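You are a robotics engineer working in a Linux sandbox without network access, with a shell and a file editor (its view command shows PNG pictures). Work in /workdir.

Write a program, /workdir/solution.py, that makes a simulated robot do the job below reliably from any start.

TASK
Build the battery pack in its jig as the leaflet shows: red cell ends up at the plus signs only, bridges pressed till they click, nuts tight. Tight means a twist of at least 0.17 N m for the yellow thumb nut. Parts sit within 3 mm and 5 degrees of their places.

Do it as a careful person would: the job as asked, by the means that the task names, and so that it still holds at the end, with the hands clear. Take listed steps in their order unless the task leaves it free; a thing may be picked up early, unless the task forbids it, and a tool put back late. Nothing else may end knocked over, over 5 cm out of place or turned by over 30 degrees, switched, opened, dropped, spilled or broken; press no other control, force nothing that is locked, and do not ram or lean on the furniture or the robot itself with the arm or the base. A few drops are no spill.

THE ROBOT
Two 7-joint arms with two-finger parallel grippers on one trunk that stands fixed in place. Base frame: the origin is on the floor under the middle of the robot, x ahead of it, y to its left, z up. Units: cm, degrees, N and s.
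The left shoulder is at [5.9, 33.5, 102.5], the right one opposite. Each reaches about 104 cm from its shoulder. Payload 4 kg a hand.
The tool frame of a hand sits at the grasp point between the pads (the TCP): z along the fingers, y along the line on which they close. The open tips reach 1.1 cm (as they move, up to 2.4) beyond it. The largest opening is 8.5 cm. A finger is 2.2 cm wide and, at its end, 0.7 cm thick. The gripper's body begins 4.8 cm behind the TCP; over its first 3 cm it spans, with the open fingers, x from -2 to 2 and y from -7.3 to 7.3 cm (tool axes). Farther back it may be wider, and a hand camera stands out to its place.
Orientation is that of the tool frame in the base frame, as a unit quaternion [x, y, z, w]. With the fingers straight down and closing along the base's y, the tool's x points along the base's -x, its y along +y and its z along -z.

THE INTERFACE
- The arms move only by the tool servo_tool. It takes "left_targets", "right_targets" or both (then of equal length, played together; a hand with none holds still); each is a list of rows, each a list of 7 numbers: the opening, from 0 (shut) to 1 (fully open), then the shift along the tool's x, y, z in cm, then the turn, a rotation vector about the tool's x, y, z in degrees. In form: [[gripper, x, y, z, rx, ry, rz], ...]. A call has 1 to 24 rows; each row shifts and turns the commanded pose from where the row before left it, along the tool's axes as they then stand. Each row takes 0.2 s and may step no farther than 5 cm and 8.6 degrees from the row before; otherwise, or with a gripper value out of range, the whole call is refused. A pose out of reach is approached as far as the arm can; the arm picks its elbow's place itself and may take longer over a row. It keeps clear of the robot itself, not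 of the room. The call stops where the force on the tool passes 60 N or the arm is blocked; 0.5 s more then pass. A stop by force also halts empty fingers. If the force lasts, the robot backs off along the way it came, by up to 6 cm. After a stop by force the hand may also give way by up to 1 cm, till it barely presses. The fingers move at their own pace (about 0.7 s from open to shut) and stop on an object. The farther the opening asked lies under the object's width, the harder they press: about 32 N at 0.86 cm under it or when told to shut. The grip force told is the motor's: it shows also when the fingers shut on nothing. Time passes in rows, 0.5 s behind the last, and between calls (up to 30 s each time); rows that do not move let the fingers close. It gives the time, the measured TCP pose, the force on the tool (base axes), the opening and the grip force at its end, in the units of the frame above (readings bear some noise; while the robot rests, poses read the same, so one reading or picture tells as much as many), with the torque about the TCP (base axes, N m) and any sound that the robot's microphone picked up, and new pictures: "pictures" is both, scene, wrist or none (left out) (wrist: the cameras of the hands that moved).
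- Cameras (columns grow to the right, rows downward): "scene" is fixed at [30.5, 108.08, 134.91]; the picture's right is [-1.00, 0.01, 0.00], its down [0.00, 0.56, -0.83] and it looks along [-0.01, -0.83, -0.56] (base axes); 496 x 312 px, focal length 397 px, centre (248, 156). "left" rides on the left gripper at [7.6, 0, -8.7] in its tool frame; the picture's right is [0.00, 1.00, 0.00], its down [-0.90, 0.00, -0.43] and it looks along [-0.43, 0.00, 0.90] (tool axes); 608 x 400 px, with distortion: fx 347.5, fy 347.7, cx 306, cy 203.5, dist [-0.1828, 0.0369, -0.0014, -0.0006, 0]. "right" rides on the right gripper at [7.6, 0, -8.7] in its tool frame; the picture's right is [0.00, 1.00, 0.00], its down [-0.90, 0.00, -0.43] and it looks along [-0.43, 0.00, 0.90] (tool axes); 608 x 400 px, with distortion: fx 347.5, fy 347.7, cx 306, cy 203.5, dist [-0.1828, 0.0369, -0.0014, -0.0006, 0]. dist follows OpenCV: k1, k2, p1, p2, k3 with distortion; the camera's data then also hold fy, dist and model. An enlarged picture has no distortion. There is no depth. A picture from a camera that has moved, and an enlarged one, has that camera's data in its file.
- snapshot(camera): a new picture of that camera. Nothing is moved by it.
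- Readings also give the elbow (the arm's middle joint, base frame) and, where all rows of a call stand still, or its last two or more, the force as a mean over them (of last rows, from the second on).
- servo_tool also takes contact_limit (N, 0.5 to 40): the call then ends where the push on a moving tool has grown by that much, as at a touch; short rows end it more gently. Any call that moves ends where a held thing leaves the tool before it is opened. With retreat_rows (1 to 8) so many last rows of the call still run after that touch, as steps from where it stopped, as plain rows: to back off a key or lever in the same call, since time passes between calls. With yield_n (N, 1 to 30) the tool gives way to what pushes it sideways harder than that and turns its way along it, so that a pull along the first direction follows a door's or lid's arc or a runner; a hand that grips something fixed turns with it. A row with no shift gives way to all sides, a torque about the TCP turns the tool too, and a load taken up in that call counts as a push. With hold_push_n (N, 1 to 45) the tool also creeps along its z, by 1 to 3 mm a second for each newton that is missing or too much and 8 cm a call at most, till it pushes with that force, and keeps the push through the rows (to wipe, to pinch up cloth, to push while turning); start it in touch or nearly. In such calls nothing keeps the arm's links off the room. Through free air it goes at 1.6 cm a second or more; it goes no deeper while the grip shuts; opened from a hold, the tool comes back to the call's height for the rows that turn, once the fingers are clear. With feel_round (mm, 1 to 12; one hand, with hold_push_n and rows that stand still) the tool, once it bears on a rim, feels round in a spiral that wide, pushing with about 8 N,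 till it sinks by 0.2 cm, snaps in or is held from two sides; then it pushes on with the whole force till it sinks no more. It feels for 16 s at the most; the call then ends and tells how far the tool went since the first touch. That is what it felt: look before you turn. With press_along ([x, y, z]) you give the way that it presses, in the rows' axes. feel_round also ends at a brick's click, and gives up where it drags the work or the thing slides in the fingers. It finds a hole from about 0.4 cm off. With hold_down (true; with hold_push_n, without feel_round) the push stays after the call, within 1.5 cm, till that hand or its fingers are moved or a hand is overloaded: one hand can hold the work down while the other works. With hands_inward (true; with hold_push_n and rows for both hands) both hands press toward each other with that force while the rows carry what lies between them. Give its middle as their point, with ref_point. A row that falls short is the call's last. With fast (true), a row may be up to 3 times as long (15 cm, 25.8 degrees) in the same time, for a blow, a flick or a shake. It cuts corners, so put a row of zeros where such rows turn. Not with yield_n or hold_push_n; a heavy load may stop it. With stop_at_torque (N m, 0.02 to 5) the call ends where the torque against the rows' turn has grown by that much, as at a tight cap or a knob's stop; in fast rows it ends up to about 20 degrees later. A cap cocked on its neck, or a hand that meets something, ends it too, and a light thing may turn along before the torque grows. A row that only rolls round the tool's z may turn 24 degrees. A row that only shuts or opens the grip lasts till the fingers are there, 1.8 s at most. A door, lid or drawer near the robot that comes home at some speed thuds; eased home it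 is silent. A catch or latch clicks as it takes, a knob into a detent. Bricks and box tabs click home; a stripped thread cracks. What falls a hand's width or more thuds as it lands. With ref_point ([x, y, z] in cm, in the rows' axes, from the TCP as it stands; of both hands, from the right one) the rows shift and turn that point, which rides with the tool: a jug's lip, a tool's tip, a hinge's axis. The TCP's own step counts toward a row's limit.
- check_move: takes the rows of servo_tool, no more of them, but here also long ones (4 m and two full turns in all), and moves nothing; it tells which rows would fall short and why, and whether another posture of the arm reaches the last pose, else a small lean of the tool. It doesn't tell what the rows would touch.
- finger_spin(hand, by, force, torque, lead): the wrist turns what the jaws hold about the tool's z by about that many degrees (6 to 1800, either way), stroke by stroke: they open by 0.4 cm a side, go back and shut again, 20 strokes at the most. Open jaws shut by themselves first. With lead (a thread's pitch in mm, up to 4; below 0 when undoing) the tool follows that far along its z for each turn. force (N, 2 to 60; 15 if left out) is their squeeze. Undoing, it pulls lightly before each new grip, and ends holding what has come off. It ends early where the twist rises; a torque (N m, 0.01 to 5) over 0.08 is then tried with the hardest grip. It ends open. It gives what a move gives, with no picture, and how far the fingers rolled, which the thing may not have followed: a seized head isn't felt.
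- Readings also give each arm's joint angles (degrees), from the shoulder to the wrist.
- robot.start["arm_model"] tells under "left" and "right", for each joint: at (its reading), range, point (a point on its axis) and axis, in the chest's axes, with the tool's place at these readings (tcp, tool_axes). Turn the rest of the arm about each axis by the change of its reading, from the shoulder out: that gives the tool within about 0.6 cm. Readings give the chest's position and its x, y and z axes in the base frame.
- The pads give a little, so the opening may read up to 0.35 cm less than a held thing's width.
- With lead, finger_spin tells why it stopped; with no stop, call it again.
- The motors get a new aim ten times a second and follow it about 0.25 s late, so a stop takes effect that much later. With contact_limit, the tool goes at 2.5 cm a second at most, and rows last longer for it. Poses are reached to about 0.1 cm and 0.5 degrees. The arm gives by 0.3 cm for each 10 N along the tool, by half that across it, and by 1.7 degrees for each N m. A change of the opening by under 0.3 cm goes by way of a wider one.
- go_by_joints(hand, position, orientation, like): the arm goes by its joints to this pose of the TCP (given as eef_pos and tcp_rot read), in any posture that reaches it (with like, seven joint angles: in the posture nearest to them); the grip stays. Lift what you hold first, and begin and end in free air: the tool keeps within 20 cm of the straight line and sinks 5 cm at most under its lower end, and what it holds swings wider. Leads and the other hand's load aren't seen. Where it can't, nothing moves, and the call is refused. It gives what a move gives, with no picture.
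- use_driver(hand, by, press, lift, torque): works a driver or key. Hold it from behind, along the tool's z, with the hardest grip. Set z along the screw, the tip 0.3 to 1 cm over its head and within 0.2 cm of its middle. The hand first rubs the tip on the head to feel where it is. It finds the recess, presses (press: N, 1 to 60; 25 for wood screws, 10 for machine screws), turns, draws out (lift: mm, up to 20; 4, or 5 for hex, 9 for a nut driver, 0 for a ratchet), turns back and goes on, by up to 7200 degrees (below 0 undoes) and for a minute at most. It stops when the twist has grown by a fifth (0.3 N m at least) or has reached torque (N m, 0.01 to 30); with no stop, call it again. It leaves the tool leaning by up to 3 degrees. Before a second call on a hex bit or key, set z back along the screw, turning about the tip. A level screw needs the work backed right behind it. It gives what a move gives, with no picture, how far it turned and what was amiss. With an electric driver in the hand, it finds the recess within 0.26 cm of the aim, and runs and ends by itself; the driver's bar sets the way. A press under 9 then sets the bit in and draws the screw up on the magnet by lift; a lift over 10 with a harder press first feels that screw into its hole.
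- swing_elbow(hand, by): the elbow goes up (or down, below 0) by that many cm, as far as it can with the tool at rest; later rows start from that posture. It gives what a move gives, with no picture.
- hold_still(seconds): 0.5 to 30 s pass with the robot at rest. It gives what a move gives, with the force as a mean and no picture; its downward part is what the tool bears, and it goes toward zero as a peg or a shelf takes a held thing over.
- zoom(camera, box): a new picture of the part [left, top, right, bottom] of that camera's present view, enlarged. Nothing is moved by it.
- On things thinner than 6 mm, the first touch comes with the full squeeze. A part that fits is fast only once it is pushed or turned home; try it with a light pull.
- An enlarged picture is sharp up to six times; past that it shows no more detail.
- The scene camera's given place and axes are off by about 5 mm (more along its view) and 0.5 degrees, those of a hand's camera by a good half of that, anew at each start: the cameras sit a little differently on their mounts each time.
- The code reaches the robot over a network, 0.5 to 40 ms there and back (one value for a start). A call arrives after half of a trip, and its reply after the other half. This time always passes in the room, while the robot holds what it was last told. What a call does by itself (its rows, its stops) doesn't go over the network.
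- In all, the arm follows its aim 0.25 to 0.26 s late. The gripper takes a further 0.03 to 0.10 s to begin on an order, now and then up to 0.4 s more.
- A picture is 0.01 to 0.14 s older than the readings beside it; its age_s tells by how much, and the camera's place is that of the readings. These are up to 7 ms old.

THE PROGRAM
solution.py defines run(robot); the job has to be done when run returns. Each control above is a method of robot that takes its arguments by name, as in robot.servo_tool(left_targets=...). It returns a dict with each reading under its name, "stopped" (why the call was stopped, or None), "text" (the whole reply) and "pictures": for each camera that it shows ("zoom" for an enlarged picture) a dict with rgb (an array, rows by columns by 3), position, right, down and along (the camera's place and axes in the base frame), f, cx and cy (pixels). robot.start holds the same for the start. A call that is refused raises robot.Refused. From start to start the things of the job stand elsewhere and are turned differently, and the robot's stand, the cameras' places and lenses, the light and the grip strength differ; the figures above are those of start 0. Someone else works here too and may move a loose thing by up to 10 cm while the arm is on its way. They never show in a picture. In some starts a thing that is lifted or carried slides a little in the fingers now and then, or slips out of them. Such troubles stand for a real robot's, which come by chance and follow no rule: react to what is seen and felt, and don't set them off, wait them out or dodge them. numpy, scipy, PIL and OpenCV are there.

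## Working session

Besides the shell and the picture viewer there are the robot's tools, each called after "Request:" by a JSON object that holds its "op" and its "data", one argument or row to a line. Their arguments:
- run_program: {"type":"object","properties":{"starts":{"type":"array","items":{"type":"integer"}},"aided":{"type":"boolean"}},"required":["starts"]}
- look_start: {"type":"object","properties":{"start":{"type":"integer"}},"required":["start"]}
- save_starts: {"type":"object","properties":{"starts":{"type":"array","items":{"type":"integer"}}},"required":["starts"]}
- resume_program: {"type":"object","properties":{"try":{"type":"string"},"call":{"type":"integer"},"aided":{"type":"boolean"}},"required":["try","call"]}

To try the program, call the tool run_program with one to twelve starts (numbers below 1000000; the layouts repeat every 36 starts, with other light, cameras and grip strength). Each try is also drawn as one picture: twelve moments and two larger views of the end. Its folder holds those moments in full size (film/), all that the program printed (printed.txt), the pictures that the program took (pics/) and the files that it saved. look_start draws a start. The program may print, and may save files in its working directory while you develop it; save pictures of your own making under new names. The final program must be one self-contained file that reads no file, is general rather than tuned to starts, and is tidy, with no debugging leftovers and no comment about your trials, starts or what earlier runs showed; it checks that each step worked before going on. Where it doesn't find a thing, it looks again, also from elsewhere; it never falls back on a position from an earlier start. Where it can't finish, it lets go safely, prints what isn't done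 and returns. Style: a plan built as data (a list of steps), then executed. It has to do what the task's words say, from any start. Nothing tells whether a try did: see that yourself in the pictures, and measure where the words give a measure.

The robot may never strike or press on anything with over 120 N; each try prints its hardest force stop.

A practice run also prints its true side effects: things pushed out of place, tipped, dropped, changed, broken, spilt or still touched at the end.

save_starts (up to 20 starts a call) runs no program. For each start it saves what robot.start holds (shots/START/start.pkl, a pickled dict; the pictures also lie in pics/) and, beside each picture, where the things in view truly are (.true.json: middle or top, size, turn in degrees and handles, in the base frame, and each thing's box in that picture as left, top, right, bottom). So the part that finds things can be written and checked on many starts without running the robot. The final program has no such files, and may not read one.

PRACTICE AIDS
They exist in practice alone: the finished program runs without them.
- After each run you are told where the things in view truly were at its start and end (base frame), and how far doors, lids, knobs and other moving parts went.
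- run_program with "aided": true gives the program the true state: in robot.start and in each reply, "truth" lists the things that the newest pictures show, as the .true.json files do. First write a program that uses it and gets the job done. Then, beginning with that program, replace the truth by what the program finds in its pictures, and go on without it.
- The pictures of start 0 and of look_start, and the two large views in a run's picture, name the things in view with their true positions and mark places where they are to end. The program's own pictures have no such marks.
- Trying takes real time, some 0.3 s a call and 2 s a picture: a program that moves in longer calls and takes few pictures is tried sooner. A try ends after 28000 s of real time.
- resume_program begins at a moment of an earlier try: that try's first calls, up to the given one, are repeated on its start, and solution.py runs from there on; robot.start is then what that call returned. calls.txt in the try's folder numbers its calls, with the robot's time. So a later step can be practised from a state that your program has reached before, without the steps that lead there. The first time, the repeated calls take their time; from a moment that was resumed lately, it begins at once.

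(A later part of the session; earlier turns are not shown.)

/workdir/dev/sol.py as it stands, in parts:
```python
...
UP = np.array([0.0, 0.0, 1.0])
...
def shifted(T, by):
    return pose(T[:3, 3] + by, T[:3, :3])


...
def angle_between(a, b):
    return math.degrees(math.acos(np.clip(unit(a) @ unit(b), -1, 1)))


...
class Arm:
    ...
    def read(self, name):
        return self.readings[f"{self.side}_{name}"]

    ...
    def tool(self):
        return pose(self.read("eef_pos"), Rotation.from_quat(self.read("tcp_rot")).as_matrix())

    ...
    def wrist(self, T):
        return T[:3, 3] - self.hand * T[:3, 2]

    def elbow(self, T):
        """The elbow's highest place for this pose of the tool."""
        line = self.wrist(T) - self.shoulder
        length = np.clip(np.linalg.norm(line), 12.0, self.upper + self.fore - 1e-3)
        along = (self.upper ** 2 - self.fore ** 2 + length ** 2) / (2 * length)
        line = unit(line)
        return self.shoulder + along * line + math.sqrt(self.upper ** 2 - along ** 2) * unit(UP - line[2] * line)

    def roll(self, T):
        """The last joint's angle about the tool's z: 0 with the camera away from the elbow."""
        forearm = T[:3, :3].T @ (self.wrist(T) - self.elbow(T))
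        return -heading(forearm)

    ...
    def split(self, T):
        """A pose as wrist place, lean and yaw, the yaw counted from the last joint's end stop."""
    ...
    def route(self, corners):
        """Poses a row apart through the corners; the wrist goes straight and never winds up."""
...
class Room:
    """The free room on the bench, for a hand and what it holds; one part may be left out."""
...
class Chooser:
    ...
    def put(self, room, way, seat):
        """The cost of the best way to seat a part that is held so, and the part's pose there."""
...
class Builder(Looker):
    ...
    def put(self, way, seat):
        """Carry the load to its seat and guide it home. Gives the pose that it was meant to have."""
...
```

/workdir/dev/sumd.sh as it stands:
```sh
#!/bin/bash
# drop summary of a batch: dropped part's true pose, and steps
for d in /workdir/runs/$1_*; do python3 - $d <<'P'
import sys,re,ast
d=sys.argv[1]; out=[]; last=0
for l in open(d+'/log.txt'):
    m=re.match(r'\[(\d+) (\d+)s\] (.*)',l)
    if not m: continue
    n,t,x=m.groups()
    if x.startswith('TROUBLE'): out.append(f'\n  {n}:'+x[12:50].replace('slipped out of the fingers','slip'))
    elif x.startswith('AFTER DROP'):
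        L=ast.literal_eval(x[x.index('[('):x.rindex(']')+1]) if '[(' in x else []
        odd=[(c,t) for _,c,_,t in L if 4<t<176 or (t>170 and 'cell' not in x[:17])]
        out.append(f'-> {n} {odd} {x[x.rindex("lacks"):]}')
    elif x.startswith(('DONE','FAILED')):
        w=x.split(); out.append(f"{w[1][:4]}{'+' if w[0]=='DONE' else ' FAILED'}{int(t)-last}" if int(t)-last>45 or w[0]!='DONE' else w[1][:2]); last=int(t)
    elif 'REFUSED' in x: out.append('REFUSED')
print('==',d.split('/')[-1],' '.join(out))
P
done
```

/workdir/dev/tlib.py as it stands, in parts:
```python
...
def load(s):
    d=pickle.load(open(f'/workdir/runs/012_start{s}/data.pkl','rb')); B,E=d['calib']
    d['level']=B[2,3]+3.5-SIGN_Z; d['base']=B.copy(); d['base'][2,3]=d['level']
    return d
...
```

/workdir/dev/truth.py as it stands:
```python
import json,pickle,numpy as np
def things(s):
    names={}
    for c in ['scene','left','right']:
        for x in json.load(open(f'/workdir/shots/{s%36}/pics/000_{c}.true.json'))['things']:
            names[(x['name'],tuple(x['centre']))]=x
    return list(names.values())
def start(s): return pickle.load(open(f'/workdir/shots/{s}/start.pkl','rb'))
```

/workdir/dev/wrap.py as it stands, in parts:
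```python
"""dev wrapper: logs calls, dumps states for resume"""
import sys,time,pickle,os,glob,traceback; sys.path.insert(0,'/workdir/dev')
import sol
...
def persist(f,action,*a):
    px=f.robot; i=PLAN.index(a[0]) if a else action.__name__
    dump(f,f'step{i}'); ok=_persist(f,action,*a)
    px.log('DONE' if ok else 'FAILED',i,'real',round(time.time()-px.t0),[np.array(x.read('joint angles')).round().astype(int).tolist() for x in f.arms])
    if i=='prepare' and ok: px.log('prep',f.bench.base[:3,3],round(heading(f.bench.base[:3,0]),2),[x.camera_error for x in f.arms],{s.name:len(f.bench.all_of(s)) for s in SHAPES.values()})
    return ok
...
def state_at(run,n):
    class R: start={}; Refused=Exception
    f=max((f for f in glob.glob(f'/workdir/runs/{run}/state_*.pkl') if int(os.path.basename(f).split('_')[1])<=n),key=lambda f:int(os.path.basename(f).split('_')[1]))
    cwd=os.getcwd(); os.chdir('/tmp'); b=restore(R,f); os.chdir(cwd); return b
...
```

Request:
{"op": "run_program", "data": {
  "starts": [108,110,111,113,115,116,117,119,120,123,124,125],
  "aided": true
}}

```text
start 108: the program ran to its end; ended at 748 s after 506 calls; force stops 0; side effects: none; picture: runs/027_start108/film.png
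truly, at the start (base frame, cm): purple cell middle [24.1, 52.9, 77.4], turned 81.0 degrees; purple cell middle [32.5, 54.0, 77.8], turned -90.0 degrees; purple cell middle [26.8, 40.6, 77.4], turned 17.0 degrees; purple cell middle [32.5, 48.4, 77.8], turned -90.0 degrees; purple cell middle [35.6, 42.1, 77.4], turned -64.0 degrees; purple cell middle [32.5, 45.6, 77.8], turned -90.0 degrees; cell spacer middle [23.4, 17.4, 74.7], turned 86.0 degrees; pack hood middle [34.2, 18.2, 75.1], turned -78.0 degrees; link bridge middle [42.3, 47.9, 74.9], turned -52.0 degrees; link bridge middle [45.2, 56.2, 74.9], turned 50.0 degrees; link bridge middle [50.7, 58.3, 74.9], turned 95.0 degrees; yellow thumb nut middle [43.8, 15.3, 74.9], turned 175.0 degrees; yellow thumb nut middle [48.1, 10.3, 74.9], turned 61.0 degrees; pack base middle [45.5, 31.5, 79.9], turned -90.0 degrees; leaflet middle [74.3, 28.9, 87.5], turned -100.0 degrees
truly, at the end (base frame, cm): cell spacer middle [45.4, 31.5, 81.7], turned 90.0 degrees; pack hood middle [45.4, 31.5, 83.1], turned -90.0 degrees; yellow thumb nut middle [45.5, 39.4, 85.3], turned -156.0 degrees; yellow thumb nut middle [45.5, 23.6, 85.3], turned 105.0 degrees; brown return box left back ear middle [40.5, -77.8, 74.1], turned to 0.0 degrees (shut 90.0, open 0.0); brown return box left side middle [29.3, -77.8, 74.1], turned to 0.0 degrees (shut 90.0, open 0.0); brown return box left front ear middle [18.1, -77.8, 74.1], turned to -0.0 degrees (shut 90.0, open 0.0); brown return box left lid wing middle [51.6, -78.8, 74.1], turned to 0.0 degrees (shut 90.0, open 0.0); brown return box middle [29.3, -90.5, 74.1], turned -90.0 degrees; brown return box back wall middle [40.6, -90.5, 74.1], turned to -0.0 degrees (shut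 90.0, open 0.0); amplifier board middle [54.9, 85.5, 77.3], turned -90.0 degrees
truly, parts that move: brown return box left back ear turns from 90 (shut) to 0 (open) degrees: 0 at the start, 0 to 0 on the way, 0 at the end; brown return box left side turns from 90 (shut) to 0 (open) degrees: 0 at the start, 0 to 0 on the way, 0 at the end; brown return box left front ear turns from 90 (shut) to 0 (open) degrees: -0 at the start, -0 to -0 on the way, -0 at the end; brown return box left lid wing turns from 90 (shut) to 0 (open) degrees: 0 at the start, 0 to 0 on the way, 0 at the end; brown return box back wall turns from 90 (shut) to 0 (open) degrees: -0 at the start, -0 to -0 on the way, -0 at the end
2+ 8+ 9+ 12+

start 110: the program ran to its end; ended at 748 s after 505 calls; force stops 0; side effects: none; picture: runs/027_start110/film.png
truly, at the start (base frame, cm): purple cell middle [31.6, 19.3, 77.2], turned 147.0 degrees; purple cell middle [37.5, 9.0, 77.8], turned -90.0 degrees; purple cell middle [45.7, 2.8, 77.4], turned -17.0 degrees; purple cell middle [37.5, 3.4, 77.8], turned -90.0 degrees; purple cell middle [37.5, -5.0, 77.8], turned -90.0 degrees; purple cell middle [37.5, 0.6, 77.8], turned -90.0 degrees; cell spacer middle [37.4, -19.0, 74.7], turned -2.0 degrees; pack hood middle [53.8, -27.4, 75.1], turned -178.0 degrees; link bridge middle [45.7, 16.5, 74.7], turned -105.0 degrees; link bridge middle [57.8, -5.3, 74.9], turned -84.0 degrees; link bridge middle [60.2, 8.9, 74.9], turned -23.0 degrees; yellow thumb nut middle [49.9, -35.9, 74.9], turned -4.0 degrees; yellow thumb nut middle [59.3, -13.7, 74.9], turned 118.0 degrees; pack base middle [50.5, -13.5, 79.9], turned -90.0 degrees; amplifier board middle [59.9, 40.5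, 77.3], turned -90.0 degrees; dome tweeter middle [68.5, 41.5, 75.3], turned -90.0 degrees
truly, at the end (base frame, cm): purple cell middle [50.5, -19.3, 78.5], turned -105.0 degrees; cell spacer middle [50.6, -13.6, 81.7], turned 90.0 degrees; pack hood middle [50.5, -13.5, 83.1], turned -90.0 degrees; link bridge middle [50.5, -9.0, 82.6], turned -90.0 degrees; link bridge middle [50.6, -18.2, 82.6], turned -90.0 degrees; link bridge middle [50.6, -13.6, 82.6], turned -90.0 degrees; yellow thumb nut middle [50.5, -21.4, 85.3], turned 99.0 degrees; yellow thumb nut middle [50.5, -5.6, 85.3], turned 133.0 degrees
2+ 3+ 8+ 10+

start 111: the program ran to its end; ended at 642 s after 447 calls; force stops 0; side effects: none; picture: runs/027_start111/film.png
truly, at the start (base frame, cm): purple cell middle [66.5, 9.8, 77.4], turned -109.0 degrees; purple cell middle [68.2, 22.3, 77.8], turned -135.0 degrees; purple cell middle [58.2, 22.4, 77.4], turned -133.0 degrees; purple cell middle [64.3, 18.3, 77.8], turned -135.0 degrees; purple cell middle [50.0, 13.9, 77.4], turned -66.0 degrees; purple cell middle [62.3, 16.3, 77.8], turned -135.0 degrees; cell spacer middle [44.4, 2.4, 74.7], turned -133.0 degrees; pack hood middle [44.2, -6.7, 75.1], turned -135.0 degrees; link bridge middle [81.8, 19.9, 74.7], turned -29.0 degrees; link bridge middle [73.3, 18.8, 74.9], turned 56.0 degrees; link bridge middle [75.9, -3.5, 74.9], turned 139.0 degrees; yellow thumb nut middle [50.1, -15.0, 74.9], turned 112.0 degrees; yellow thumb nut middle [54.1, -23.3, 74.9], turned -148.0 degrees; pack base middle [61.5, -2.8, 79.9], turned -135.0 degrees
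truly, at the end (base frame, cm): purple cell middle [57.5, -7.0, 78.5], turned -153.0 degrees; cell spacer middle [61.5, -2.9, 81.7], turned -135.0 degrees; pack hood middle [61.6, -2.9, 83.1], turned -135.0 degrees; yellow thumb nut middle [55.9, -8.5, 85.3], turned 123.0 degrees; yellow thumb nut middle [67.1, 2.7, 85.3], turned -118.0 degrees
2+ 3+ 7+ 11+

start 113: the program ran to its end; ended at 957 s after 603 calls; force stops 0; side effects: none; picture: runs/027_start113/film.png
truly, at the start (base frame, cm): purple cell middle [68.6, 6.4, 77.4], turned 131.0 degrees; purple cell middle [71.8, 18.7, 77.8], turned -135.0 degrees; purple cell middle [59.3, -0.1, 77.4], turned -35.0 degrees; purple cell middle [67.8, 14.8, 77.8], turned -135.0 degrees; purple cell middle [59.6, 15.0, 77.4], turned -68.0 degrees; purple cell middle [65.8, 12.8, 77.8], turned -135.0 degrees; cell spacer middle [48.7, 2.2, 74.7], turned 71.0 degrees; pack hood middle [45.9, -20.5, 75.1], turned -43.0 degrees; link bridge middle [81.8, 11.1, 74.9], turned -120.0 degrees; link bridge middle [78.4, -6.3, 74.9], turned 67.0 degrees; link bridge middle [97.5, 1.5, 74.8], turned -144.0 degrees; yellow thumb nut middle [52.3, -14.6, 74.9], turned 37.0 degrees; yellow thumb nut middle [55.9, -20.3, 74.9], turned 21.0 degrees; pack base middle [65.1, -6.4, 79.9], turned -135.0 degrees; leaflet middle [84.1, -22.5, 87.5], turned -131.0 degrees
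truly, at the end (base frame, cm): purple cell middle [62.6, -8.8, 78.5], turned -180.0 degrees; purple cell middle [61.0, -10.5, 78.6], turned -150.0 degrees; purple cell middle [69.1, -2.3, 78.5], turned -11.0 degrees; purple cell middle [64.2, -7.2, 78.5], turned -150.0 degrees; purple cell middle [65.9, -5.6, 78.6], turned 1.0 degrees; purple cell middle [67.4, -4.0, 78.5], turned -135.0 degrees; cell spacer middle [65.0, -6.4, 81.7], turned 45.0 degrees; pack hood middle [65.1, -6.4, 83.1], turned 45.0 degrees; yellow thumb nut middle [70.6, -0.8, 85.3], turned 6.0 degrees; yellow thumb nut middle [59.5, -12.0, 85.3], turned 12.0 degrees
0+ 1+ 8+ 11+

start 115: the program ran to its end; ended at 820 s after 514 calls; force stops 0; side effects: none; picture: runs/027_start115/film.png
truly, at the start (base frame, cm): purple cell middle [40.6, 19.9, 77.4], turned 85.0 degrees; purple cell middle [47.5, 19.0, 77.8], turned -90.0 degrees; purple cell middle [51.4, -2.3, 77.4], turned -149.0 degrees; purple cell middle [47.5, 13.4, 77.8], turned -90.0 degrees; purple cell middle [43.0, -0.2, 77.4], turned -144.0 degrees; purple cell middle [47.5, 10.6, 77.8], turned -90.0 degrees; cell spacer middle [42.4, -20.1, 74.7], turned -95.0 degrees; pack hood middle [58.6, -26.3, 75.1], turned 8.0 degrees; link bridge middle [60.1, 17.3, 74.9], turned 177.0 degrees; link bridge middle [68.2, 23.1, 74.9], turned 20.0 degrees; link bridge middle [63.9, 11.2, 74.9], turned -131.0 degrees; yellow thumb nut middle [59.2, -17.3, 74.9], turned -80.0 degrees; yellow thumb nut middle [65.5, -17.3, 74.9], turned 84.0 degrees; pack base middle [60.5, -3.5, 79.9], turned -90.0 degrees; leaflet middle [83.1, -8.6, 87.5], turned -99.0 degrees
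truly, at the end (base frame, cm): purple cell middle [60.5, -7.0, 78.6], turned 55.0 degrees; purple cell middle [60.5, -9.3, 78.5], turned -105.0 degrees; purple cell middle [60.5, -4.7, 78.5], turned -31.0 degrees; cell spacer middle [60.5, -3.6, 81.7], turned -90.0 degrees; pack hood middle [58.6, -26.3, 75.1], turned 8.0 degrees; link bridge middle [60.5, -3.6, 82.6], turned -90.0 degrees; link bridge middle [52.0, -8.0, 74.9], turned 180.0 degrees; yellow thumb nut middle [59.2, -17.3, 74.9], turned -80.0 degrees
1+ 4+ 9-

start 116: the program ran to its end; ended at 555 s after 325 calls; force stops 0; side effects: none; picture: runs/027_start116/film.png
truly, at the start (base frame, cm): purple cell middle [67.2, 17.8, 77.4], turned -58.0 degrees; purple cell middle [75.3, 15.2, 77.8], turned -135.0 degrees; purple cell middle [70.1, 4.6, 77.4], turned -7.0 degrees; purple cell middle [71.3, 11.2, 77.8], turned -135.0 degrees; purple cell middle [65.9, -1.5, 77.4], turned 178.0 degrees; purple cell middle [69.4, 9.2, 77.8], turned -135.0 degrees; cell spacer middle [42.7, -10.0, 74.7], turned 29.0 degrees; pack hood middle [50.3, -19.9, 75.1], turned -130.0 degrees; link bridge middle [86.1, 0.4, 74.9], turned -144.0 degrees; link bridge middle [78.9, 0.7, 74.9], turned -28.0 degrees; link bridge middle [98.2, -1.0, 74.9], turned 158.0 degrees; yellow thumb nut middle [63.0, -26.2, 74.9], turned 178.0 degrees; yellow thumb nut middle [59.0, -29.8, 74.9], turned -142.0 degrees; pack base middle [68.6, -9.9, 79.9], turned -135.0 degrees; leaflet middle [84.7, -32.6, 87.5], turned -141.0 degrees
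truly, at the end (base frame, cm): purple cell middle [69.4, -9.1, 78.5], turned -88.0 degrees; purple cell middle [75.3, 15.2, 77.8], turned -135.0 degrees; purple cell middle [79.9, 0.5, 75.1], turned -29.0 degrees; purple cell middle [71.3, 11.2, 77.8], turned -135.0 degrees; purple cell middle [72.6, -5.9, 78.5], turned -11.0 degrees; purple cell middle [69.4, 9.2, 77.8], turned -135.0 degrees; cell spacer middle [42.7, -10.0, 74.7], turned 29.0 degrees; pack hood middle [50.3, -19.9, 75.1], turned -130.0 degrees; link bridge middle [86.1, 0.4, 74.9], turned -144.0 degrees; link bridge middle [82.8, -1.7, 74.9], turned -29.0 degrees; link bridge middle [98.2, -1.0, 74.9], turned 158.0 degrees; yellow thumb nut middle [63.0, -26.2, 74.9], turned 178.0 degrees; yellow thumb nut middle [59.0, -29.8, 74.9], turned -142.0 degrees
0+ 1+ 2-

start 117: the program ran to its end; ended at 793 s after 521 calls; force stops 0; side effects: none; picture: runs/027_start117/film.png
truly, at the start (base frame, cm): purple cell middle [24.8, 49.2, 77.4], turned 6.0 degrees; purple cell middle [32.5, 54.0, 77.8], turned -90.0 degrees; purple cell middle [29.8, 33.6, 77.4], turned -166.0 degrees; purple cell middle [32.5, 48.4, 77.8], turned -90.0 degrees; purple cell middle [39.0, 40.1, 77.4], turned -180.0 degrees; purple cell middle [32.5, 45.6, 77.8], turned -90.0 degrees; cell spacer middle [23.4, 23.6, 74.7], turned -89.0 degrees; pack hood middle [36.5, 18.8, 75.1], turned -71.0 degrees; link bridge middle [41.6, 59.3, 74.9], turned -97.0 degrees; link bridge middle [56.0, 64.7, 74.7], turned 30.0 degrees; link bridge middle [48.6, 56.8, 74.9], turned -129.0 degrees; yellow thumb nut middle [54.1, 18.9, 74.9], turned -134.0 degrees; yellow thumb nut middle [56.8, 30.7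, 74.9], turned 21.0 degrees; pack base middle [45.5, 31.5, 79.9], turned -90.0 degrees; amplifier board middle [54.9, 85.5, 77.3], turned -90.0 degrees; leaflet middle [72.6, 28.8, 87.5], turned -97.0 degrees
truly, at the end (base frame, cm): purple cell middle [45.5, 28.0, 78.5], turned -22.0 degrees; purple cell middle [45.5, 25.7, 78.5], turned -135.0 degrees; purple cell middle [45.5, 32.6, 78.5], turned -143.0 degrees; purple cell middle [45.6, 30.3, 78.5], turned -120.0 degrees; purple cell middle [45.5, 37.2, 78.5], turned -104.0 degrees; purple cell middle [45.5, 34.9, 78.5], turned -91.0 degrees; cell spacer middle [45.6, 31.4, 81.7], turned -90.0 degrees; pack hood middle [45.6, 31.4, 83.1], turned -90.0 degrees; yellow thumb nut middle [45.5, 23.6, 85.3], turned -118.0 degrees; yellow thumb nut middle [45.5, 39.4, 85.3], turned 33.0 degrees; brown return box left back ear middle [40.5, -77.8, 74.1], turned to 0.0 degrees (shut 90.0, open 0.0); brown return box left side middle [29.3, -77.8, 74.1], turned to 0.0 degrees (shut 90.0, open 0.0); brown return box left front ear middle [18.1, -77.8, 74.1], turned to -0.0 degrees (shut 90.0, open 0.0); brown return box back wall middle [40.6, -90.5, 74.1], turned to -0.0 degrees (shut 90.0, open 0.0); brown return box middle [29.3, -90.5, 74.1], turned -90.0 degrees
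truly, parts that move: brown return box left back ear turns from 90 (shut) to 0 (open) degrees: 0 at the start, 0 to 0 on the way, 0 at the end; brown return box left side turns from 90 (shut) to 0 (open) degrees: 0 at the start, 0 to 0 on the way, 0 at the end; brown return box left lid wing turns from 90 (shut) to 0 (open) degrees: 0 at the start, 0 to 0 on the way, 0 at the end; brown return box left front ear turns from 90 (shut) to 0 (open) degrees: -0 at the start, -0 to -0 on the way, -0 at the end; brown return box back wall turns from 90 (shut) to 0 (open) degrees: -0 at the start, -0 to -0 on the way, -0 at the end
1+ 6+ 8+ 12+

start 119: the program ran to its end; ended at 778 s after 522 calls; force stops 0; side effects: none; picture: runs/027_start119/film.png
truly, at the start (base frame, cm): purple cell middle [31.7, 20.7, 77.4], turned 110.0 degrees; purple cell middle [37.5, 19.0, 77.8], turned -90.0 degrees; purple cell middle [39.6, 0.2, 77.4], turned -151.0 degrees; purple cell middle [37.5, 13.4, 77.8], turned -90.0 degrees; purple cell middle [30.2, 14.6, 77.4], turned -122.0 degrees; purple cell middle [37.5, 10.6, 77.8], turned -90.0 degrees; cell spacer middle [33.6, -19.5, 74.7], turned 89.0 degrees; pack hood middle [40.7, -13.3, 75.1], turned 98.0 degrees; link bridge middle [45.3, 14.6, 74.9], turned -180.0 degrees; link bridge middle [43.0, 8.6, 74.9], turned -71.0 degrees; link bridge middle [57.9, 14.5, 74.9], turned -84.0 degrees; yellow thumb nut middle [54.4, -30.0, 74.9], turned -51.0 degrees; yellow thumb nut middle [57.4, -12.9, 74.9], turned -62.0 degrees; pack base middle [50.5, -3.5, 79.9], turned -90.0 degrees; leaflet middle [77.5, -2.5, 87.5], turned -88.0 degrees; amplifier board middle [59.9, 50.5, 77.3], turned -90.0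 degrees
truly, at the end (base frame, cm): purple cell middle [50.5, -7.0, 78.5], turned 80.0 degrees; purple cell middle [50.5, 2.2, 78.5], turned 0.0 degrees; purple cell middle [50.5, -9.3, 78.5], turned -105.0 degrees; purple cell middle [50.5, -2.4, 78.6], turned -151.0 degrees; purple cell middle [50.5, -4.7, 78.5], turned -132.0 degrees; cell spacer middle [50.5, -3.6, 81.7], turned 90.0 degrees; pack hood middle [50.5, -3.6, 83.1], turned 90.0 degrees; yellow thumb nut middle [50.5, -11.4, 85.3], turned -37.0 degrees; yellow thumb nut middle [50.5, 4.4, 85.3], turned -94.0 degrees; blue speaker cell middle [57.9, 60.5, 75.7], turned -90.0 degrees; speaker shell middle [57.5, 82.0, 76.6], turned -90.0 degrees; parts board middle [62.0, 60.5, 74.9], turned -90.0 degrees; amplifier board middle [59.9, 50.5, 77.3], turned -90.0 degrees
4+ 9+ 10+ 11+

start 120: the program ran to its end; ended at 2611 s after 1497 calls; force stops 0; side effects: pack cell2 on the floor; picture: runs/027_start120/film.png
truly, at the start (base frame, cm): purple cell middle [69.3, 12.5, 77.4], turned -38.0 degrees; purple cell middle [68.2, 22.3, 77.8], turned -135.0 degrees; purple cell middle [59.4, 27.9, 77.4], turned -73.0 degrees; purple cell middle [64.3, 18.3, 77.8], turned -135.0 degrees; purple cell middle [55.8, 2.9, 77.4], turned -16.0 degrees; purple cell middle [62.3, 16.3, 77.8], turned -135.0 degrees; cell spacer middle [43.4, -0.6, 74.7], turned -24.0 degrees; pack hood middle [47.6, -20.9, 75.1], turned 139.0 degrees; link bridge middle [76.4, 18.7, 74.9], turned -105.0 degrees; link bridge middle [74.5, -4.4, 74.9], turned -125.0 degrees; link bridge middle [84.0, 11.6, 74.9], turned 73.0 degrees; yellow thumb nut middle [35.3, -8.2, 74.9], turned -170.0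 degrees; yellow thumb nut middle [55.7, -14.9, 74.9], turned 11.0 degrees; pack base middle [61.5, -2.8, 79.9], turned -135.0 degrees
truly, at the end (base frame, cm): purple cell middle [62.4, -2.0, 78.5], turned -23.0 degrees; purple cell middle [60.8, -3.6, 78.5], turned -75.0 degrees; purple cell middle [7.6, 80.9, 0.9], turned -136.0 degrees; purple cell middle [64.0, -0.4, 78.5], turned -75.0 degrees; purple cell middle [65.6, 1.2, 78.5], turned 89.0 degrees; purple cell middle [59.1, -5.2, 78.5], turned -92.0 degrees; cell spacer middle [43.4, -0.6, 74.7], turned -24.0 degrees; pack hood middle [47.6, -20.9, 75.1], turned 139.0 degrees; link bridge middle [76.4, 18.7, 74.9], turned -105.0 degrees; link bridge middle [74.5, -4.4, 74.9], turned -125.0 degrees; link bridge middle [84.0, 11.6, 74.9], turned 73.0 degrees; yellow thumb nut middle [35.3, -8.2, 74.9], turned -170.0 degrees; yellow thumb nut middle [55.7, -14.9, 74.9], turned 11.0 degrees
1+ 5-

start 123: the program ran to its end; ended at 407 s after 259 calls; force stops 0; side effects: none; picture: runs/027_start123/film.png
truly, at the start (base frame, cm): purple cell middle [35.3, 15.4, 77.2], turned -36.0 degrees; purple cell middle [37.5, 9.0, 77.8], turned -90.0 degrees; purple cell middle [42.9, -0.9, 77.4], turned 40.0 degrees; purple cell middle [37.5, 3.4, 77.8], turned -90.0 degrees; purple cell middle [43.6, -9.8, 77.4], turned 32.0 degrees; purple cell middle [37.5, 0.6, 77.8], turned -90.0 degrees; cell spacer middle [29.0, 0.4, 74.7], turned 100.0 degrees; pack hood middle [36.7, -24.6, 75.1], turned 70.0 degrees; link bridge middle [57.8, 3.5, 74.9], turned -91.0 degrees; link bridge middle [51.8, 10.3, 74.9], turned 158.0 degrees; link bridge middle [58.8, 16.7, 74.7], turned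 -18.0 degrees; yellow thumb nut middle [51.5, -27.6, 74.9], turned -21.0 degrees; yellow thumb nut middle [57.3, -17.7, 74.9], turned -145.0 degrees; pack base middle [50.5, -13.5, 79.9], turned -90.0 degrees; leaflet middle [72.9, -16.7, 87.5], turned -84.0 degrees; amplifier board middle [59.9, 40.5, 77.3], turned -90.0 degrees
truly, at the end (base frame, cm): purple cell middle [50.6, -16.9, 78.5], turned -81.0 degrees; purple cell middle [37.5, 9.0, 77.8], turned -90.0 degrees; purple cell middle [50.5, -12.3, 78.5], turned 25.0 degrees; purple cell middle [44.0, -28.1, 77.4], turned -63.0 degrees; purple cell middle [50.5, -7.8, 78.5], turned -178.0 degrees; purple cell middle [50.5, -10.1, 78.5], turned -90.0 degrees; cell spacer middle [29.0, 0.4, 74.7], turned 100.0 degrees; pack hood middle [36.7, -24.6, 75.1], turned 70.0 degrees; link bridge middle [57.8, 3.5, 74.9], turned -91.0 degrees; link bridge middle [51.8, 10.3, 74.9], turned 158.0 degrees; link bridge middle [58.8, 16.7, 74.7], turned -18.0 degrees; yellow thumb nut middle [51.5, -27.6, 74.9], turned -21.0 degrees; yellow thumb nut middle [57.3, -17.7, 74.9], turned -145.0 degrees; speaker shell middle [57.5, 72.0, 76.6], turned -90.0 degrees; blue speaker cell middle [57.9, 50.5, 75.7], turned -90.0 degrees
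4-

start 124: the program ran to its end; ended at 911 s after 589 calls; force stops 0; side effects: none; picture: runs/027_start124/film.png
truly, at the start (base frame, cm): purple cell middle [59.9, 22.3, 77.4], turned -172.0 degrees; purple cell middle [68.2, 22.3, 77.8], turned -135.0 degrees; purple cell middle [58.1, 4.2, 77.4], turned 46.0 degrees; purple cell middle [64.3, 18.3, 77.8], turned -135.0 degrees; purple cell middle [62.5, 5.9, 77.4], turned -109.0 degrees; purple cell middle [62.3, 16.3, 77.8], turned -135.0 degrees; cell spacer middle [35.0, -1.1, 74.7], turned -143.0 degrees; pack hood middle [46.2, -5.2, 75.1], turned -156.0 degrees; link bridge middle [71.5, 10.1, 74.9], turned -25.0 degrees; link bridge middle [78.9, 2.1, 74.9], turned 70.0 degrees; link bridge middle [81.8, 19.3, 74.7], turned 35.0 degrees; yellow thumb nut middle [65.1, -7.2, 74.9], turned 103.0 degrees; yellow thumb nut middle [55.3, -18.0, 74.9], turned -3.0 degrees; pack base middle [61.5, -2.8, 79.9], turned -135.0 degrees; leaflet middle [80.7, -21.6, 87.5], turned -133.0 degrees
truly, at the end (base frame, cm): cell spacer middle [61.5, -2.9, 81.7], turned -135.0 degrees; pack hood middle [61.5, -2.9, 83.1], turned -135.0 degrees; yellow thumb nut middle [55.9, -8.4, 85.3], turned -94.0 degrees; yellow thumb nut middle [67.0, 2.7, 85.3], turned 11.0 degrees
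2+ 4+ 8+ 12+

start 125: the program ran to its end; ended at 4453 s after 2838 calls; force stops 0; side effects: pack nut0 on the floor; picture: runs/027_start125/film.png
truly, at the start (base frame, cm): purple cell middle [63.0, 23.2, 77.4], turned 60.0 degrees; purple cell middle [68.2, 22.3, 77.8], turned -135.0 degrees; purple cell middle [55.4, 7.5, 77.4], turned 17.0 degrees; purple cell middle [64.3, 18.3, 77.8], turned -135.0 degrees; purple cell middle [63.9, 10.7, 77.4], turned 40.0 degrees; purple cell middle [62.3, 16.3, 77.8], turned -135.0 degrees; cell spacer middle [42.0, 5.5, 74.7], turned -150.0 degrees; pack hood middle [47.3, -3.6, 75.1], turned -139.0 degrees; link bridge middle [72.2, 17.9, 74.9], turned 79.0 degrees; link bridge middle [74.0, 8.3, 74.9], turned -110.0 degrees; link bridge middle [79.1, 12.2, 74.9], turned -47.0 degrees; yellow thumb nut middle [51.8, -15.5, 74.9], turned 129.0 degrees; yellow thumb nut middle [49.9, -11.1, 74.9], turned -142.0 degrees; pack base middle [61.5, -2.8, 79.9], turned -135.0 degrees
truly, at the end (base frame, cm): purple cell middle [57.5, -6.9, 78.5], turned -75.0 degrees; purple cell middle [65.6, 1.2, 78.5], turned 122.0 degrees; cell spacer middle [61.5, -2.9, 81.7], turned -135.0 degrees; pack hood middle [61.5, -2.9, 83.1], turned -135.0 degrees; yellow thumb nut middle [33.8, -54.1, 1.2], turned 47.0 degrees; yellow thumb nut middle [67.1, 2.7, 85.3], turned -127.0 degrees
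4+ 9+ 11+ 12-
```

```bash
cd /workdir; dev/sumd.sh 027 | cut -c1-230 | awk '/^==/{n=0} {n++; if(n<=9) print}'
```

```text
== 027_start108 prep+70 0 1 
  98:cell slip -> 116 [([36.4, 37.0, 75.1], 90)] lacks 0 2+134 3 4 5 6 7 
  286:bridge slip -> 304 [([50.7, 58.3, 74.9], 5)] lacks 0 8+68 
  335:bridge slip -> 353 [] lacks 0 9+66 10 11 
  426:nut slip -> 444 [([59.0, 4.6, 74.9], 180)] lacks 0 12+124 wi
== 027_start110 prep+63 0 1 
  92:cell slip -> 110 [([39.4, 19.2, 74.9], 90)] lacks 0 2+101 
  160:cell slip -> 178 [([33.6, 0.3, 76.4], 117)] lacks 0 3+130 4 5 6 7 
  330:bridge slip -> 348 [] lacks 0 8+76 9+57 
  420:hood slip -> 438 [] lacks 0 10+76 11 12 wi
== 027_start111 prep+64 0 1 
  95:cell slip -> 113 [([59.4, -6.1, 78.7], 90)] lacks 0 2+105 
  165:cell slip -> 183 [] lacks 0 3+75 4 5 6 
  274:bridge slip -> 292 [] lacks 0 7+66 8 9 10 
  384:nut slip -> 403 [] lacks 0 11+70 12 wi
== 027_start113 prep+63 
  57:cell slip -> 75 [([64.7, 0.8, 75.5], 97)] lacks 0 0+140 
  130:cell slip -> 148 [([55.5, 6.1, 75.1], 90)] lacks 0 1+110 2 3 4 5 6 7 
  323:bridge slip -> 341 [] lacks 0 8+76 9+68 10 
  433:nut slip -> 524 [] lacks 0 11+189 
  559:and can get at the nut 12+98 wi
== 027_start115 prep+67 0 
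  75:cell slip -> 93 [([45.5, -10.4, 75.1], 90)] lacks 0 1+143 2 
  187:cell slip -> 205 [] lacks 0 3+76 
  237:cell slip -> 255 [([48.5, -0.8, 75.1], 90)] lacks 0 4+119 5 6 7 8 
  389:bridge slip -> 407 [([67.0, -2.4, 74.9], 180)] lacks 0 
  477:left hand fell short: out of reach 
  479:left hand fell short: out of reach 
  481:left hand fell short: out of reach 
  483:left hand fell short: out of reach 
== 027_start116 prep+63 
  57:cell slip -> 75 [([68.9, -1.2, 75.1], 90)] lacks 0 0+177 
  148:cell slip -> 166 [([79.9, 0.5, 75.1], 90)] lacks 0 1+82 
  202:and can get at the cell 
  219:and can get at the cell 
  236:and can get at the cell 
  253:and can get at the cell 
  270:and can get at the cell 
  287:and can get at the cell 
== 027_start117 prep+71 0+59 
  78:cell slip -> 96 [] lacks 0 1+64 2+46 3 4 5 
  212:spacer slip -> 232 [] lacks 0 6+92 
  287:bridge won't go home 7+81 
  329:bridge slip -> 347 [] lacks 0 8+64 9 10+53 11 
  458:nut slip -> 476 [([59.4, 6.5, 75.4], 90)] lacks 0 12+103 wi
== 027_start119 prep+65 0 1 2 3 
  136:cell slip -> 154 [([43.7, -5.7, 75.1], 90)] lacks 0 4+148 5 6 7 8 
  304:bridge slip -> 322 [] lacks 0 9+94 
  371:hood slip -> 389 [([45.4, -8.7, 75.4], 9)] lacks 0 10+98 
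  439:nut slip -> 458 [([52.8, -15.6, 75.4], 90)] lacks 0 11+106 12 wi
== 027_start120 prep+64 0 
  76:cell slip -> 163 [([7.6, 80.9, 0.9], 90)] lacks 1 1+331 2+576 3+183 4+189 
  884:ell is to be found 
  971:ell is to be found 
  1058:ell is to be found 
  1145:ell is to be found 
  1232:ell is to be found 
  1319:ell is to be found 
  1406:ell is to be found 5 FAILED1225 wi
== 027_start123 prep+62 0 1 2 3 
  133:cell slip -> 151 [] lacks 0 
  180:cell slip -> 198 [([43.3, -11.9, 75.1], 90)] lacks 0 
  229:left hand fell short: out of reach 
  231:left hand fell short: out of reach 
  233:left hand fell short: out of reach 
  235:left hand fell short: out of reach 
  237:left hand fell short: out of reach 4 FAILED191 
  253:left hand fell short: out of reach wi
== 027_start124 prep+66 0 1 
  95:cell slip -> 113 [([56.9, 3.8, 75.1], 90)] lacks 0 2+104 3 
  183:cell slip -> 201 [([55.9, 6.0, 75.1], 90)] lacks 0 4+120 5 6 7 
  315:bridge slip -> 333 [] lacks 0 8+103 9+47 10 11 
  467:nut slip -> 485 [([64.3, -10.3, 75.4], 90)] lacks 0 12+235 wi
== 027_start125 prep+66 0 1 2 3 
  136:cell slip -> 232 [] lacks 0 4+285 5 6 7 8 
  389:bridge slip -> 407 [] lacks 0 9+72 10 
  458:nut slip -> 692 [([33.8, -54.1, 1.2], 90)] lacks 1 11+784 
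  1187:ut is to be found 
  1476:ut is to be found 
  1698:ut is to be found 
  1922:ut is to be found 
  2160:ut is to be found 
```

```bash
cd /workdir; grep -n "" runs/027_start123/log.txt | awk -F'[][]' '{split($2,a," "); if (a[1]>=214 && a[1]<=236) print}' | cut -c1-380; echo; grep -n "" runs/027_start115/log.txt | awk -F'[][]' '{split($2,a," "); if (a[1]>=468 && a[1]<=481) print}' | cut -c1-380
```

```text
195:[214 325s] put r servo_ 10 {'contact_limit': 4} [32.09, -12.04, 76.91] F [0.0, 0.9, 0.1] M [0.02, 0.05, -0.03] g 1.77 21.2 stopped in row 5 (right hand): the force on the tool changed by as much as was asked; the commanded pose now lies on the row's line, as far along as the tool got
196:[215 326s] let_go>grip r servo_ 1  [32.09, -12.05, 76.9] F [0.0, 0.1, 0.5] M [-0.01, 0.0, 0.03] g 2.9 0.1 
197:[216 328s] let_go r servo_ 4  [31.96, -12.09, 80.04] F [0.7, 0.0, 0.0] M [-0.03, 0.03, 0.03] g 2.9 0.0 
198:[217 341s] approach>travel>travel r servo_ 22  [34.76, -63.82, 107.89] F [-0.5, 0.4, 0.4] M [0.01, -0.01, 0.01] g 2.9 0.1 
199:[218 346s] approach>travel l servo_ 21  [38.12, -8.8, 83.44] F [-0.2, -0.7, 0.0] M [0.0, 0.0, -0.01] g 3.13 0.1 
200:[220 347s] approach>follow_part>look snapshot left pic 49
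201:[221 350s] approach l servo_ 3 {'contact_limit': 6} [36.24, -9.56, 79.97] F [-0.7, -0.3, 0.4] M [-0.01, 0.01, -0.01] g 3.13 0.2 
202:[223 351s] approach>follow_part>look snapshot left pic 50
203:[224 352s] take l servo_ 2  [36.06, -9.67, 79.46] F [0.1, -0.2, 0.0] M [0.02, 0.02, -0.03] g 3.13 0.1 
204:[225 355s] take l servo_ 7 {'contact_limit': 4} [34.86, -10.35, 77.01] F [-0.8, 0.6, 0.5] M [-0.01, 0.01, -0.04] g 3.13 0.1 
205:[226 356s] take>grip l servo_ 1  [34.85, -10.35, 77.06] F [-0.4, 0.8, 0.9] M [0.01, 0.0, -0.03] g 1.8 21.8 
206:[227 357s] take l servo_ 3  [34.83, -10.43, 79.55] F [0.3, 0.5, -1.1] M [-0.02, 0.01, 0.0] g 1.8 21.6 
207:[228 362s] put>travel l servo_ 24  [42.1, -28.48, 95.01] F [-0.1, -0.5, 0.5] M [0.03, 0.04, -0.01] g 1.8 21.7 
208:[229 363s] put>travel l servo_ 6  [42.17, -28.42, 92.63] F [0.2, 0.0, -0.6] M [-0.02, 0.05, 0.01] g 1.8 21.4 left hand out of reach, approached as far as the arm can: row 2 (row 2: the arm would meet the other arm; short by 1.9 cm and 0.0 degrees)
209:[229 363s] PRINT Trouble: the left hand fell short: out of reach.
210:[229 363s] TROUBLE the left hand fell short: out of reach
211:[230 364s] recover l servo_ 3  [42.14, -28.3, 95.08] F [0.2, 0.3, -0.8] M [0.01, -0.03, -0.04] g 1.8 21.8 
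212:[231 366s] recover>set_aside>put>travel l servo_ 8  [42.14, -28.37, 92.3] F [0.1, 1.4, -0.9] M [0.03, 0.02, 0.01] g 1.8 21.7 left hand out of reach, approached as far as the arm can: row 3 (row 3: the arm would meet the other arm; short by 1.8 cm and 0.0 degrees)
213:[231 366s] PRINT Trouble: the left hand fell short: out of reach.
214:[231 366s] TROUBLE the left hand fell short: out of reach
215:[232 367s] recover l servo_ 3  [42.12, -28.33, 94.82] F [0.7, 0.3, -0.3] M [-0.02, 0.0, 0.02] g 1.8 22.0 
216:[233 368s] recover>set_aside>put>travel l servo_ 7  [42.12, -28.36, 92.51] F [0.4, 0.2, 0.1] M [-0.03, 0.01, -0.02] g 1.8 22.0 left hand out of reach, approached as far as the arm can: row 2 (row 2: the arm would meet the other arm; short by 0.9 cm and 0.0 degrees)
217:[233 368s] PRINT Trouble: the left hand fell short: out of reach.
218:[233 368s] TROUBLE the left hand fell short: out of reach
219:[234 369s] recover l servo_ 3  [42.22, -28.41, 95.26] F [-0.2, -0.6, 0.1] M [0.0, -0.01, 0.01] g 1.8 21.8 
220:[235 370s] recover>set_aside>put>travel l servo_ 8  [42.19, -28.4, 92.45] F [0.2, 0.4, -1.2] M [-0.02, -0.01, -0.01] g 1.8 21.8 left hand out of reach, approached as far as the arm can: row 3 (row 3: the arm would meet the other arm; short by 1.9 cm and 0.0 degrees)
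221:[235 370s] PRINT Trouble: the left hand fell short: out of reach.
222:[235 370s] TROUBLE the left hand fell short: out of reach
223:[236 371s] recover l servo_ 3  [42.22, -28.38, 95.09] F [0.2, -0.5, 0.6] M [-0.01, 0.01, 0.0] g 1.8 21.6 

438:[469 760s] approach>follow_part>look snapshot left pic 96
439:[470 762s] approach l servo_ 3 {'contact_limit': 6} [47.97, -15.95, 79.16] F [-0.2, 0.0, -0.6] M [0.03, -0.01, -0.01] g 3.29 0.0 
440:[472 764s] approach>follow_part>look snapshot left pic 97
441:[473 765s] take l servo_ 2  [47.87, -16.11, 78.58] F [-0.7, -0.8, 0.1] M [0.0, 0.02, -0.01] g 3.29 0.1 
442:[474 766s] take l servo_ 4 {'contact_limit': 4} [47.87, -16.17, 77.23] F [-0.1, -0.2, 0.9] M [-0.01, -0.03, -0.02] g 3.29 0.1 
443:[475 767s] take>grip l servo_ 1  [47.88, -16.18, 77.24] F [0.0, -0.3, 0.5] M [-0.04, -0.04, 0.01] g 1.99 39.9 
444:[476 768s] take l servo_ 3  [47.94, -16.13, 79.73] F [-0.1, -1.1, -0.4] M [-0.02, -0.02, 0.01] g 1.99 39.7 
445:[477 771s] put>travel l servo_ 17  [51.62, -13.75, 89.63] F [0.4, 0.0, -0.3] M [0.04, -0.03, 0.0] g 1.99 40.2 left hand out of reach, approached as far as the arm can: row 9 (row 9: joint 7 at its end (1 is at the shoulder); short by 0.8 cm and 2.0 degrees)
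446:[477 771s] PRINT Trouble: the left hand fell short: out of reach.
447:[477 771s] TROUBLE the left hand fell short: out of reach
448:[478 772s] recover l servo_ 3  [51.61, -13.59, 90.63] F [-0.3, -0.8, 0.2] M [0.0, 0.02, 0.02] g 1.99 40.4 left hand out of reach, approached as far as the arm can: row 2 (row 2: joint 7 at its end (1 is at the shoulder); short by 0.7 cm and 0.0 degrees)
449:[479 773s] recover>set_aside>put>travel l servo_ 17  [51.69, -13.37, 90.48] F [0.4, 0.7, -0.1] M [0.0, 0.0, -0.02] g 1.99 39.6 left hand out of reach, approached as far as the arm can: row 2 (row 2: joint 7 at its end (1 is at the shoulder); short by 0.6 cm and 8.0 degrees)
450:[479 773s] PRINT Trouble: the left hand fell short: out of reach.
451:[479 773s] TROUBLE the left hand fell short: out of reach
452:[480 774s] recover l servo_ 3  [51.68, -13.27, 91.21] F [1.6, -0.5, 0.4] M [-0.02, 0.0, -0.01] g 1.99 39.7 left hand out of reach, approached as far as the arm can: row 2 (row 2: joint 7 at its end (1 is at the shoulder); short by 0.9 cm and 0.0 degrees)
453:[481 775s] recover>set_aside>put>travel l servo_ 17  [51.76, -13.03, 91.07] F [-0.1, 0.1, -0.2] M [-0.03, -0.03, 0.0] g 1.99 39.3 left hand out of reach, approached as far as the arm can: row 2 (row 2: joint 7 at its end (1 is at the shoulder); short by 0.6 cm and 8.0 degrees)
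454:[481 775s] PRINT Trouble: the left hand fell short: out of reach.
455:[481 775s] TROUBLE the left hand fell short: out of reach
```

```bash
cd /workdir; cat > /tmp/t7.py <<'P'
import sys; sys.path.insert(0,'/workdir/dev')
from wrap import *
for run,n in (('027_start115',477),('027_start123',229)):
    f=state_at(run,n); w=f.way; a=w.arm; o=[x for x in f.arms if x is not a][0]
    print(run,a.side,'q',a.read('joint angles'),'elbow',a.read('elbow'),'model elbow',a.elbow(a.tool),'roll',a.roll(a.tool),a.roll_sign,'wrist',a.wrist(a.tool),'z',a.tool[:3,2])
    goal=f.chooser.put(Room(f.bench),w,w.seat)[1]@w.grip
    for nm,T in (('take',w.take),('goal',goal)):
        print(' ',nm,T[:3,3],'z',T[:3,2],'roll %.0f'%a.roll(T),'bend %.0f'%angle_between(a.wrist(T)-a.elbow(T),T[:3,2]),'split',a.split(T))
    print('  route',[(round(a.roll(T)),round(angle_between(a.wrist(T)-a.elbow(T),T[:3,2]))) for T in a.route([w.take,shifted(goal,UP*3)])])
    print('  other',o.read('eef_pos'),o.read('elbow'),o.wrist(o.tool),o.elbow(o.park))
P
python3 /tmp/t7.py; python3 - <<'P'
import pickle
s=pickle.load(open('/workdir/shots/0/start.pkl','rb')); print(s['arm_model']['left']['range'])
P
grep -h "out of reach" runs/02[2-7]_*/log.txt 2>/dev/null | grep -v "recover\|PRINT\|TROUBLE" | sed -E 's/F \[.*out of reach, approached as far as the arm can//' | cut -c1-220
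```

```text
027_start115 left q [28.3, 80.9, -107.9, 44.5, -83.9, -109.0, 175.5] elbow [42.94, 14.66, 109.77] model elbow [ 30.18   8.33 126.52] roll 23.288963457602275 1.0 wrist [ 51.79 -13.72 120.58] z [-0.01 -0.   -1.  ]
  take [ 47.89 -16.08  77.29] z [ 0.  0. -1.] roll 11 bend 62 split [ 47.89 -16.08 108.24   0.    -0.     0.   119.52]
  goal [60.47 -8.11 84.94] z [ 0.  0. -1.] roll 53 bend 79 split [ 60.47  -8.11 115.89   0.    -0.     0.    89.94]
  route [(13, 63), (18, 65), (24, 67), (29, 70), (35, 72), (40, 75), (46, 79), (51, 82), (53, 83)]
  other [35.06, -64.06, 107.66] [7.92, -48.58, 141.49] [ 34.95 -64.15 138.61] [ 13.71 -41.22 143.03]
027_start123 left q [94.4, 72.9, 46.9, 40.5, 17.2, 76.1, -95.9] elbow [3.75, -7.32, 114.33] model elbow [ 11.69  -5.88 117.54] roll -109.43327921114437 1.0 wrist [ 16.03 -35.41 107.65] z [ 0.84  0.23 -0.49]
  take [ 34.82 -10.44  77.06] z [-0.42 -0.24 -0.87] roll -49 bend 57 split [ 47.79  -2.91 104.13 -14.56  25.08   0.   210.13]
  goal [ 42.09 -28.51  80.78] z [ 0.84  0.23 -0.48] roll -117 bend 82 split [ 15.94 -35.52  95.78  15.79 -58.92   0.   195.  ]
  route [(-50, 55), (-55, 48), (-62, 43), (-71, 39), (-82, 37), (-94, 37), (-104, 40), (-112, 45), (-117, 51), (-120, 57), (-121, 65), (-120, 73), (-117, 81), (-116, 83)]
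  other [34.76, -63.82, 107.89] [15.06, -39.65, 143.18] [ 34.65 -63.91 138.84] [ 13.69 -41.24 143.02]
[[-175.0, 175.0], [-126.0, 126.0], [-175.0, 175.0], [2.0, 145.0], [-175.0, 175.0], [-117.0, 117.0], [-175.0, 175.0]]
[210 352s] put>travel l servo_ 17  [56.45, 22.24, 103.78] : row 7 (row 7: joint 6 at its end (1 is at the shoulder); short by 0.4 cm and 1.0 degrees)
[332 538s] approach>travel l servo_ 15  [52.03, 62.0, 85.91] : row 3 (row 3: joint 6 at its end (1 is at the shoulder); short by 1.9 cm and 1.0 degrees)
[9 18s] prepare>survey>find_base>travel l servo_ 10  [48.7, 7.15, 110.75] : row 6 (row 6: joint 1 at its end (1 is at the shoulder); short by 4.1 cm and 1.0 degrees)
[630 990s] approach>travel l servo_ 13  [47.95, 2.52, 104.93] : row 5 (row 5: joint 6 at its end (1 is at the shoulder); short by 0.6 cm and 7.0 degrees)
[477 771s] put>travel l servo_ 17  [51.62, -13.75, 89.63] : row 9 (row 9: joint 7 at its end (1 is at the shoulder); short by 0.8 cm and 2.0 degrees)
[229 363s] put>travel l servo_ 6  [42.17, -28.42, 92.63] : row 2 (row 2: the arm would meet the other arm; short by 1.9 cm and 0.0 degrees)
[252 392s] withdraw>travel l servo_ 24  [42.06, -28.52, 84.33] : row 4 (row 4: the arm would meet the other arm; short by 1.2 cm and 1.0 degrees)
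[253 393s] withdraw>travel l servo_ 9  [42.05, -28.52, 84.28] : row 1 (row 1: the arm would meet the other arm; short by 3.0 cm and 2.0 degrees)
```

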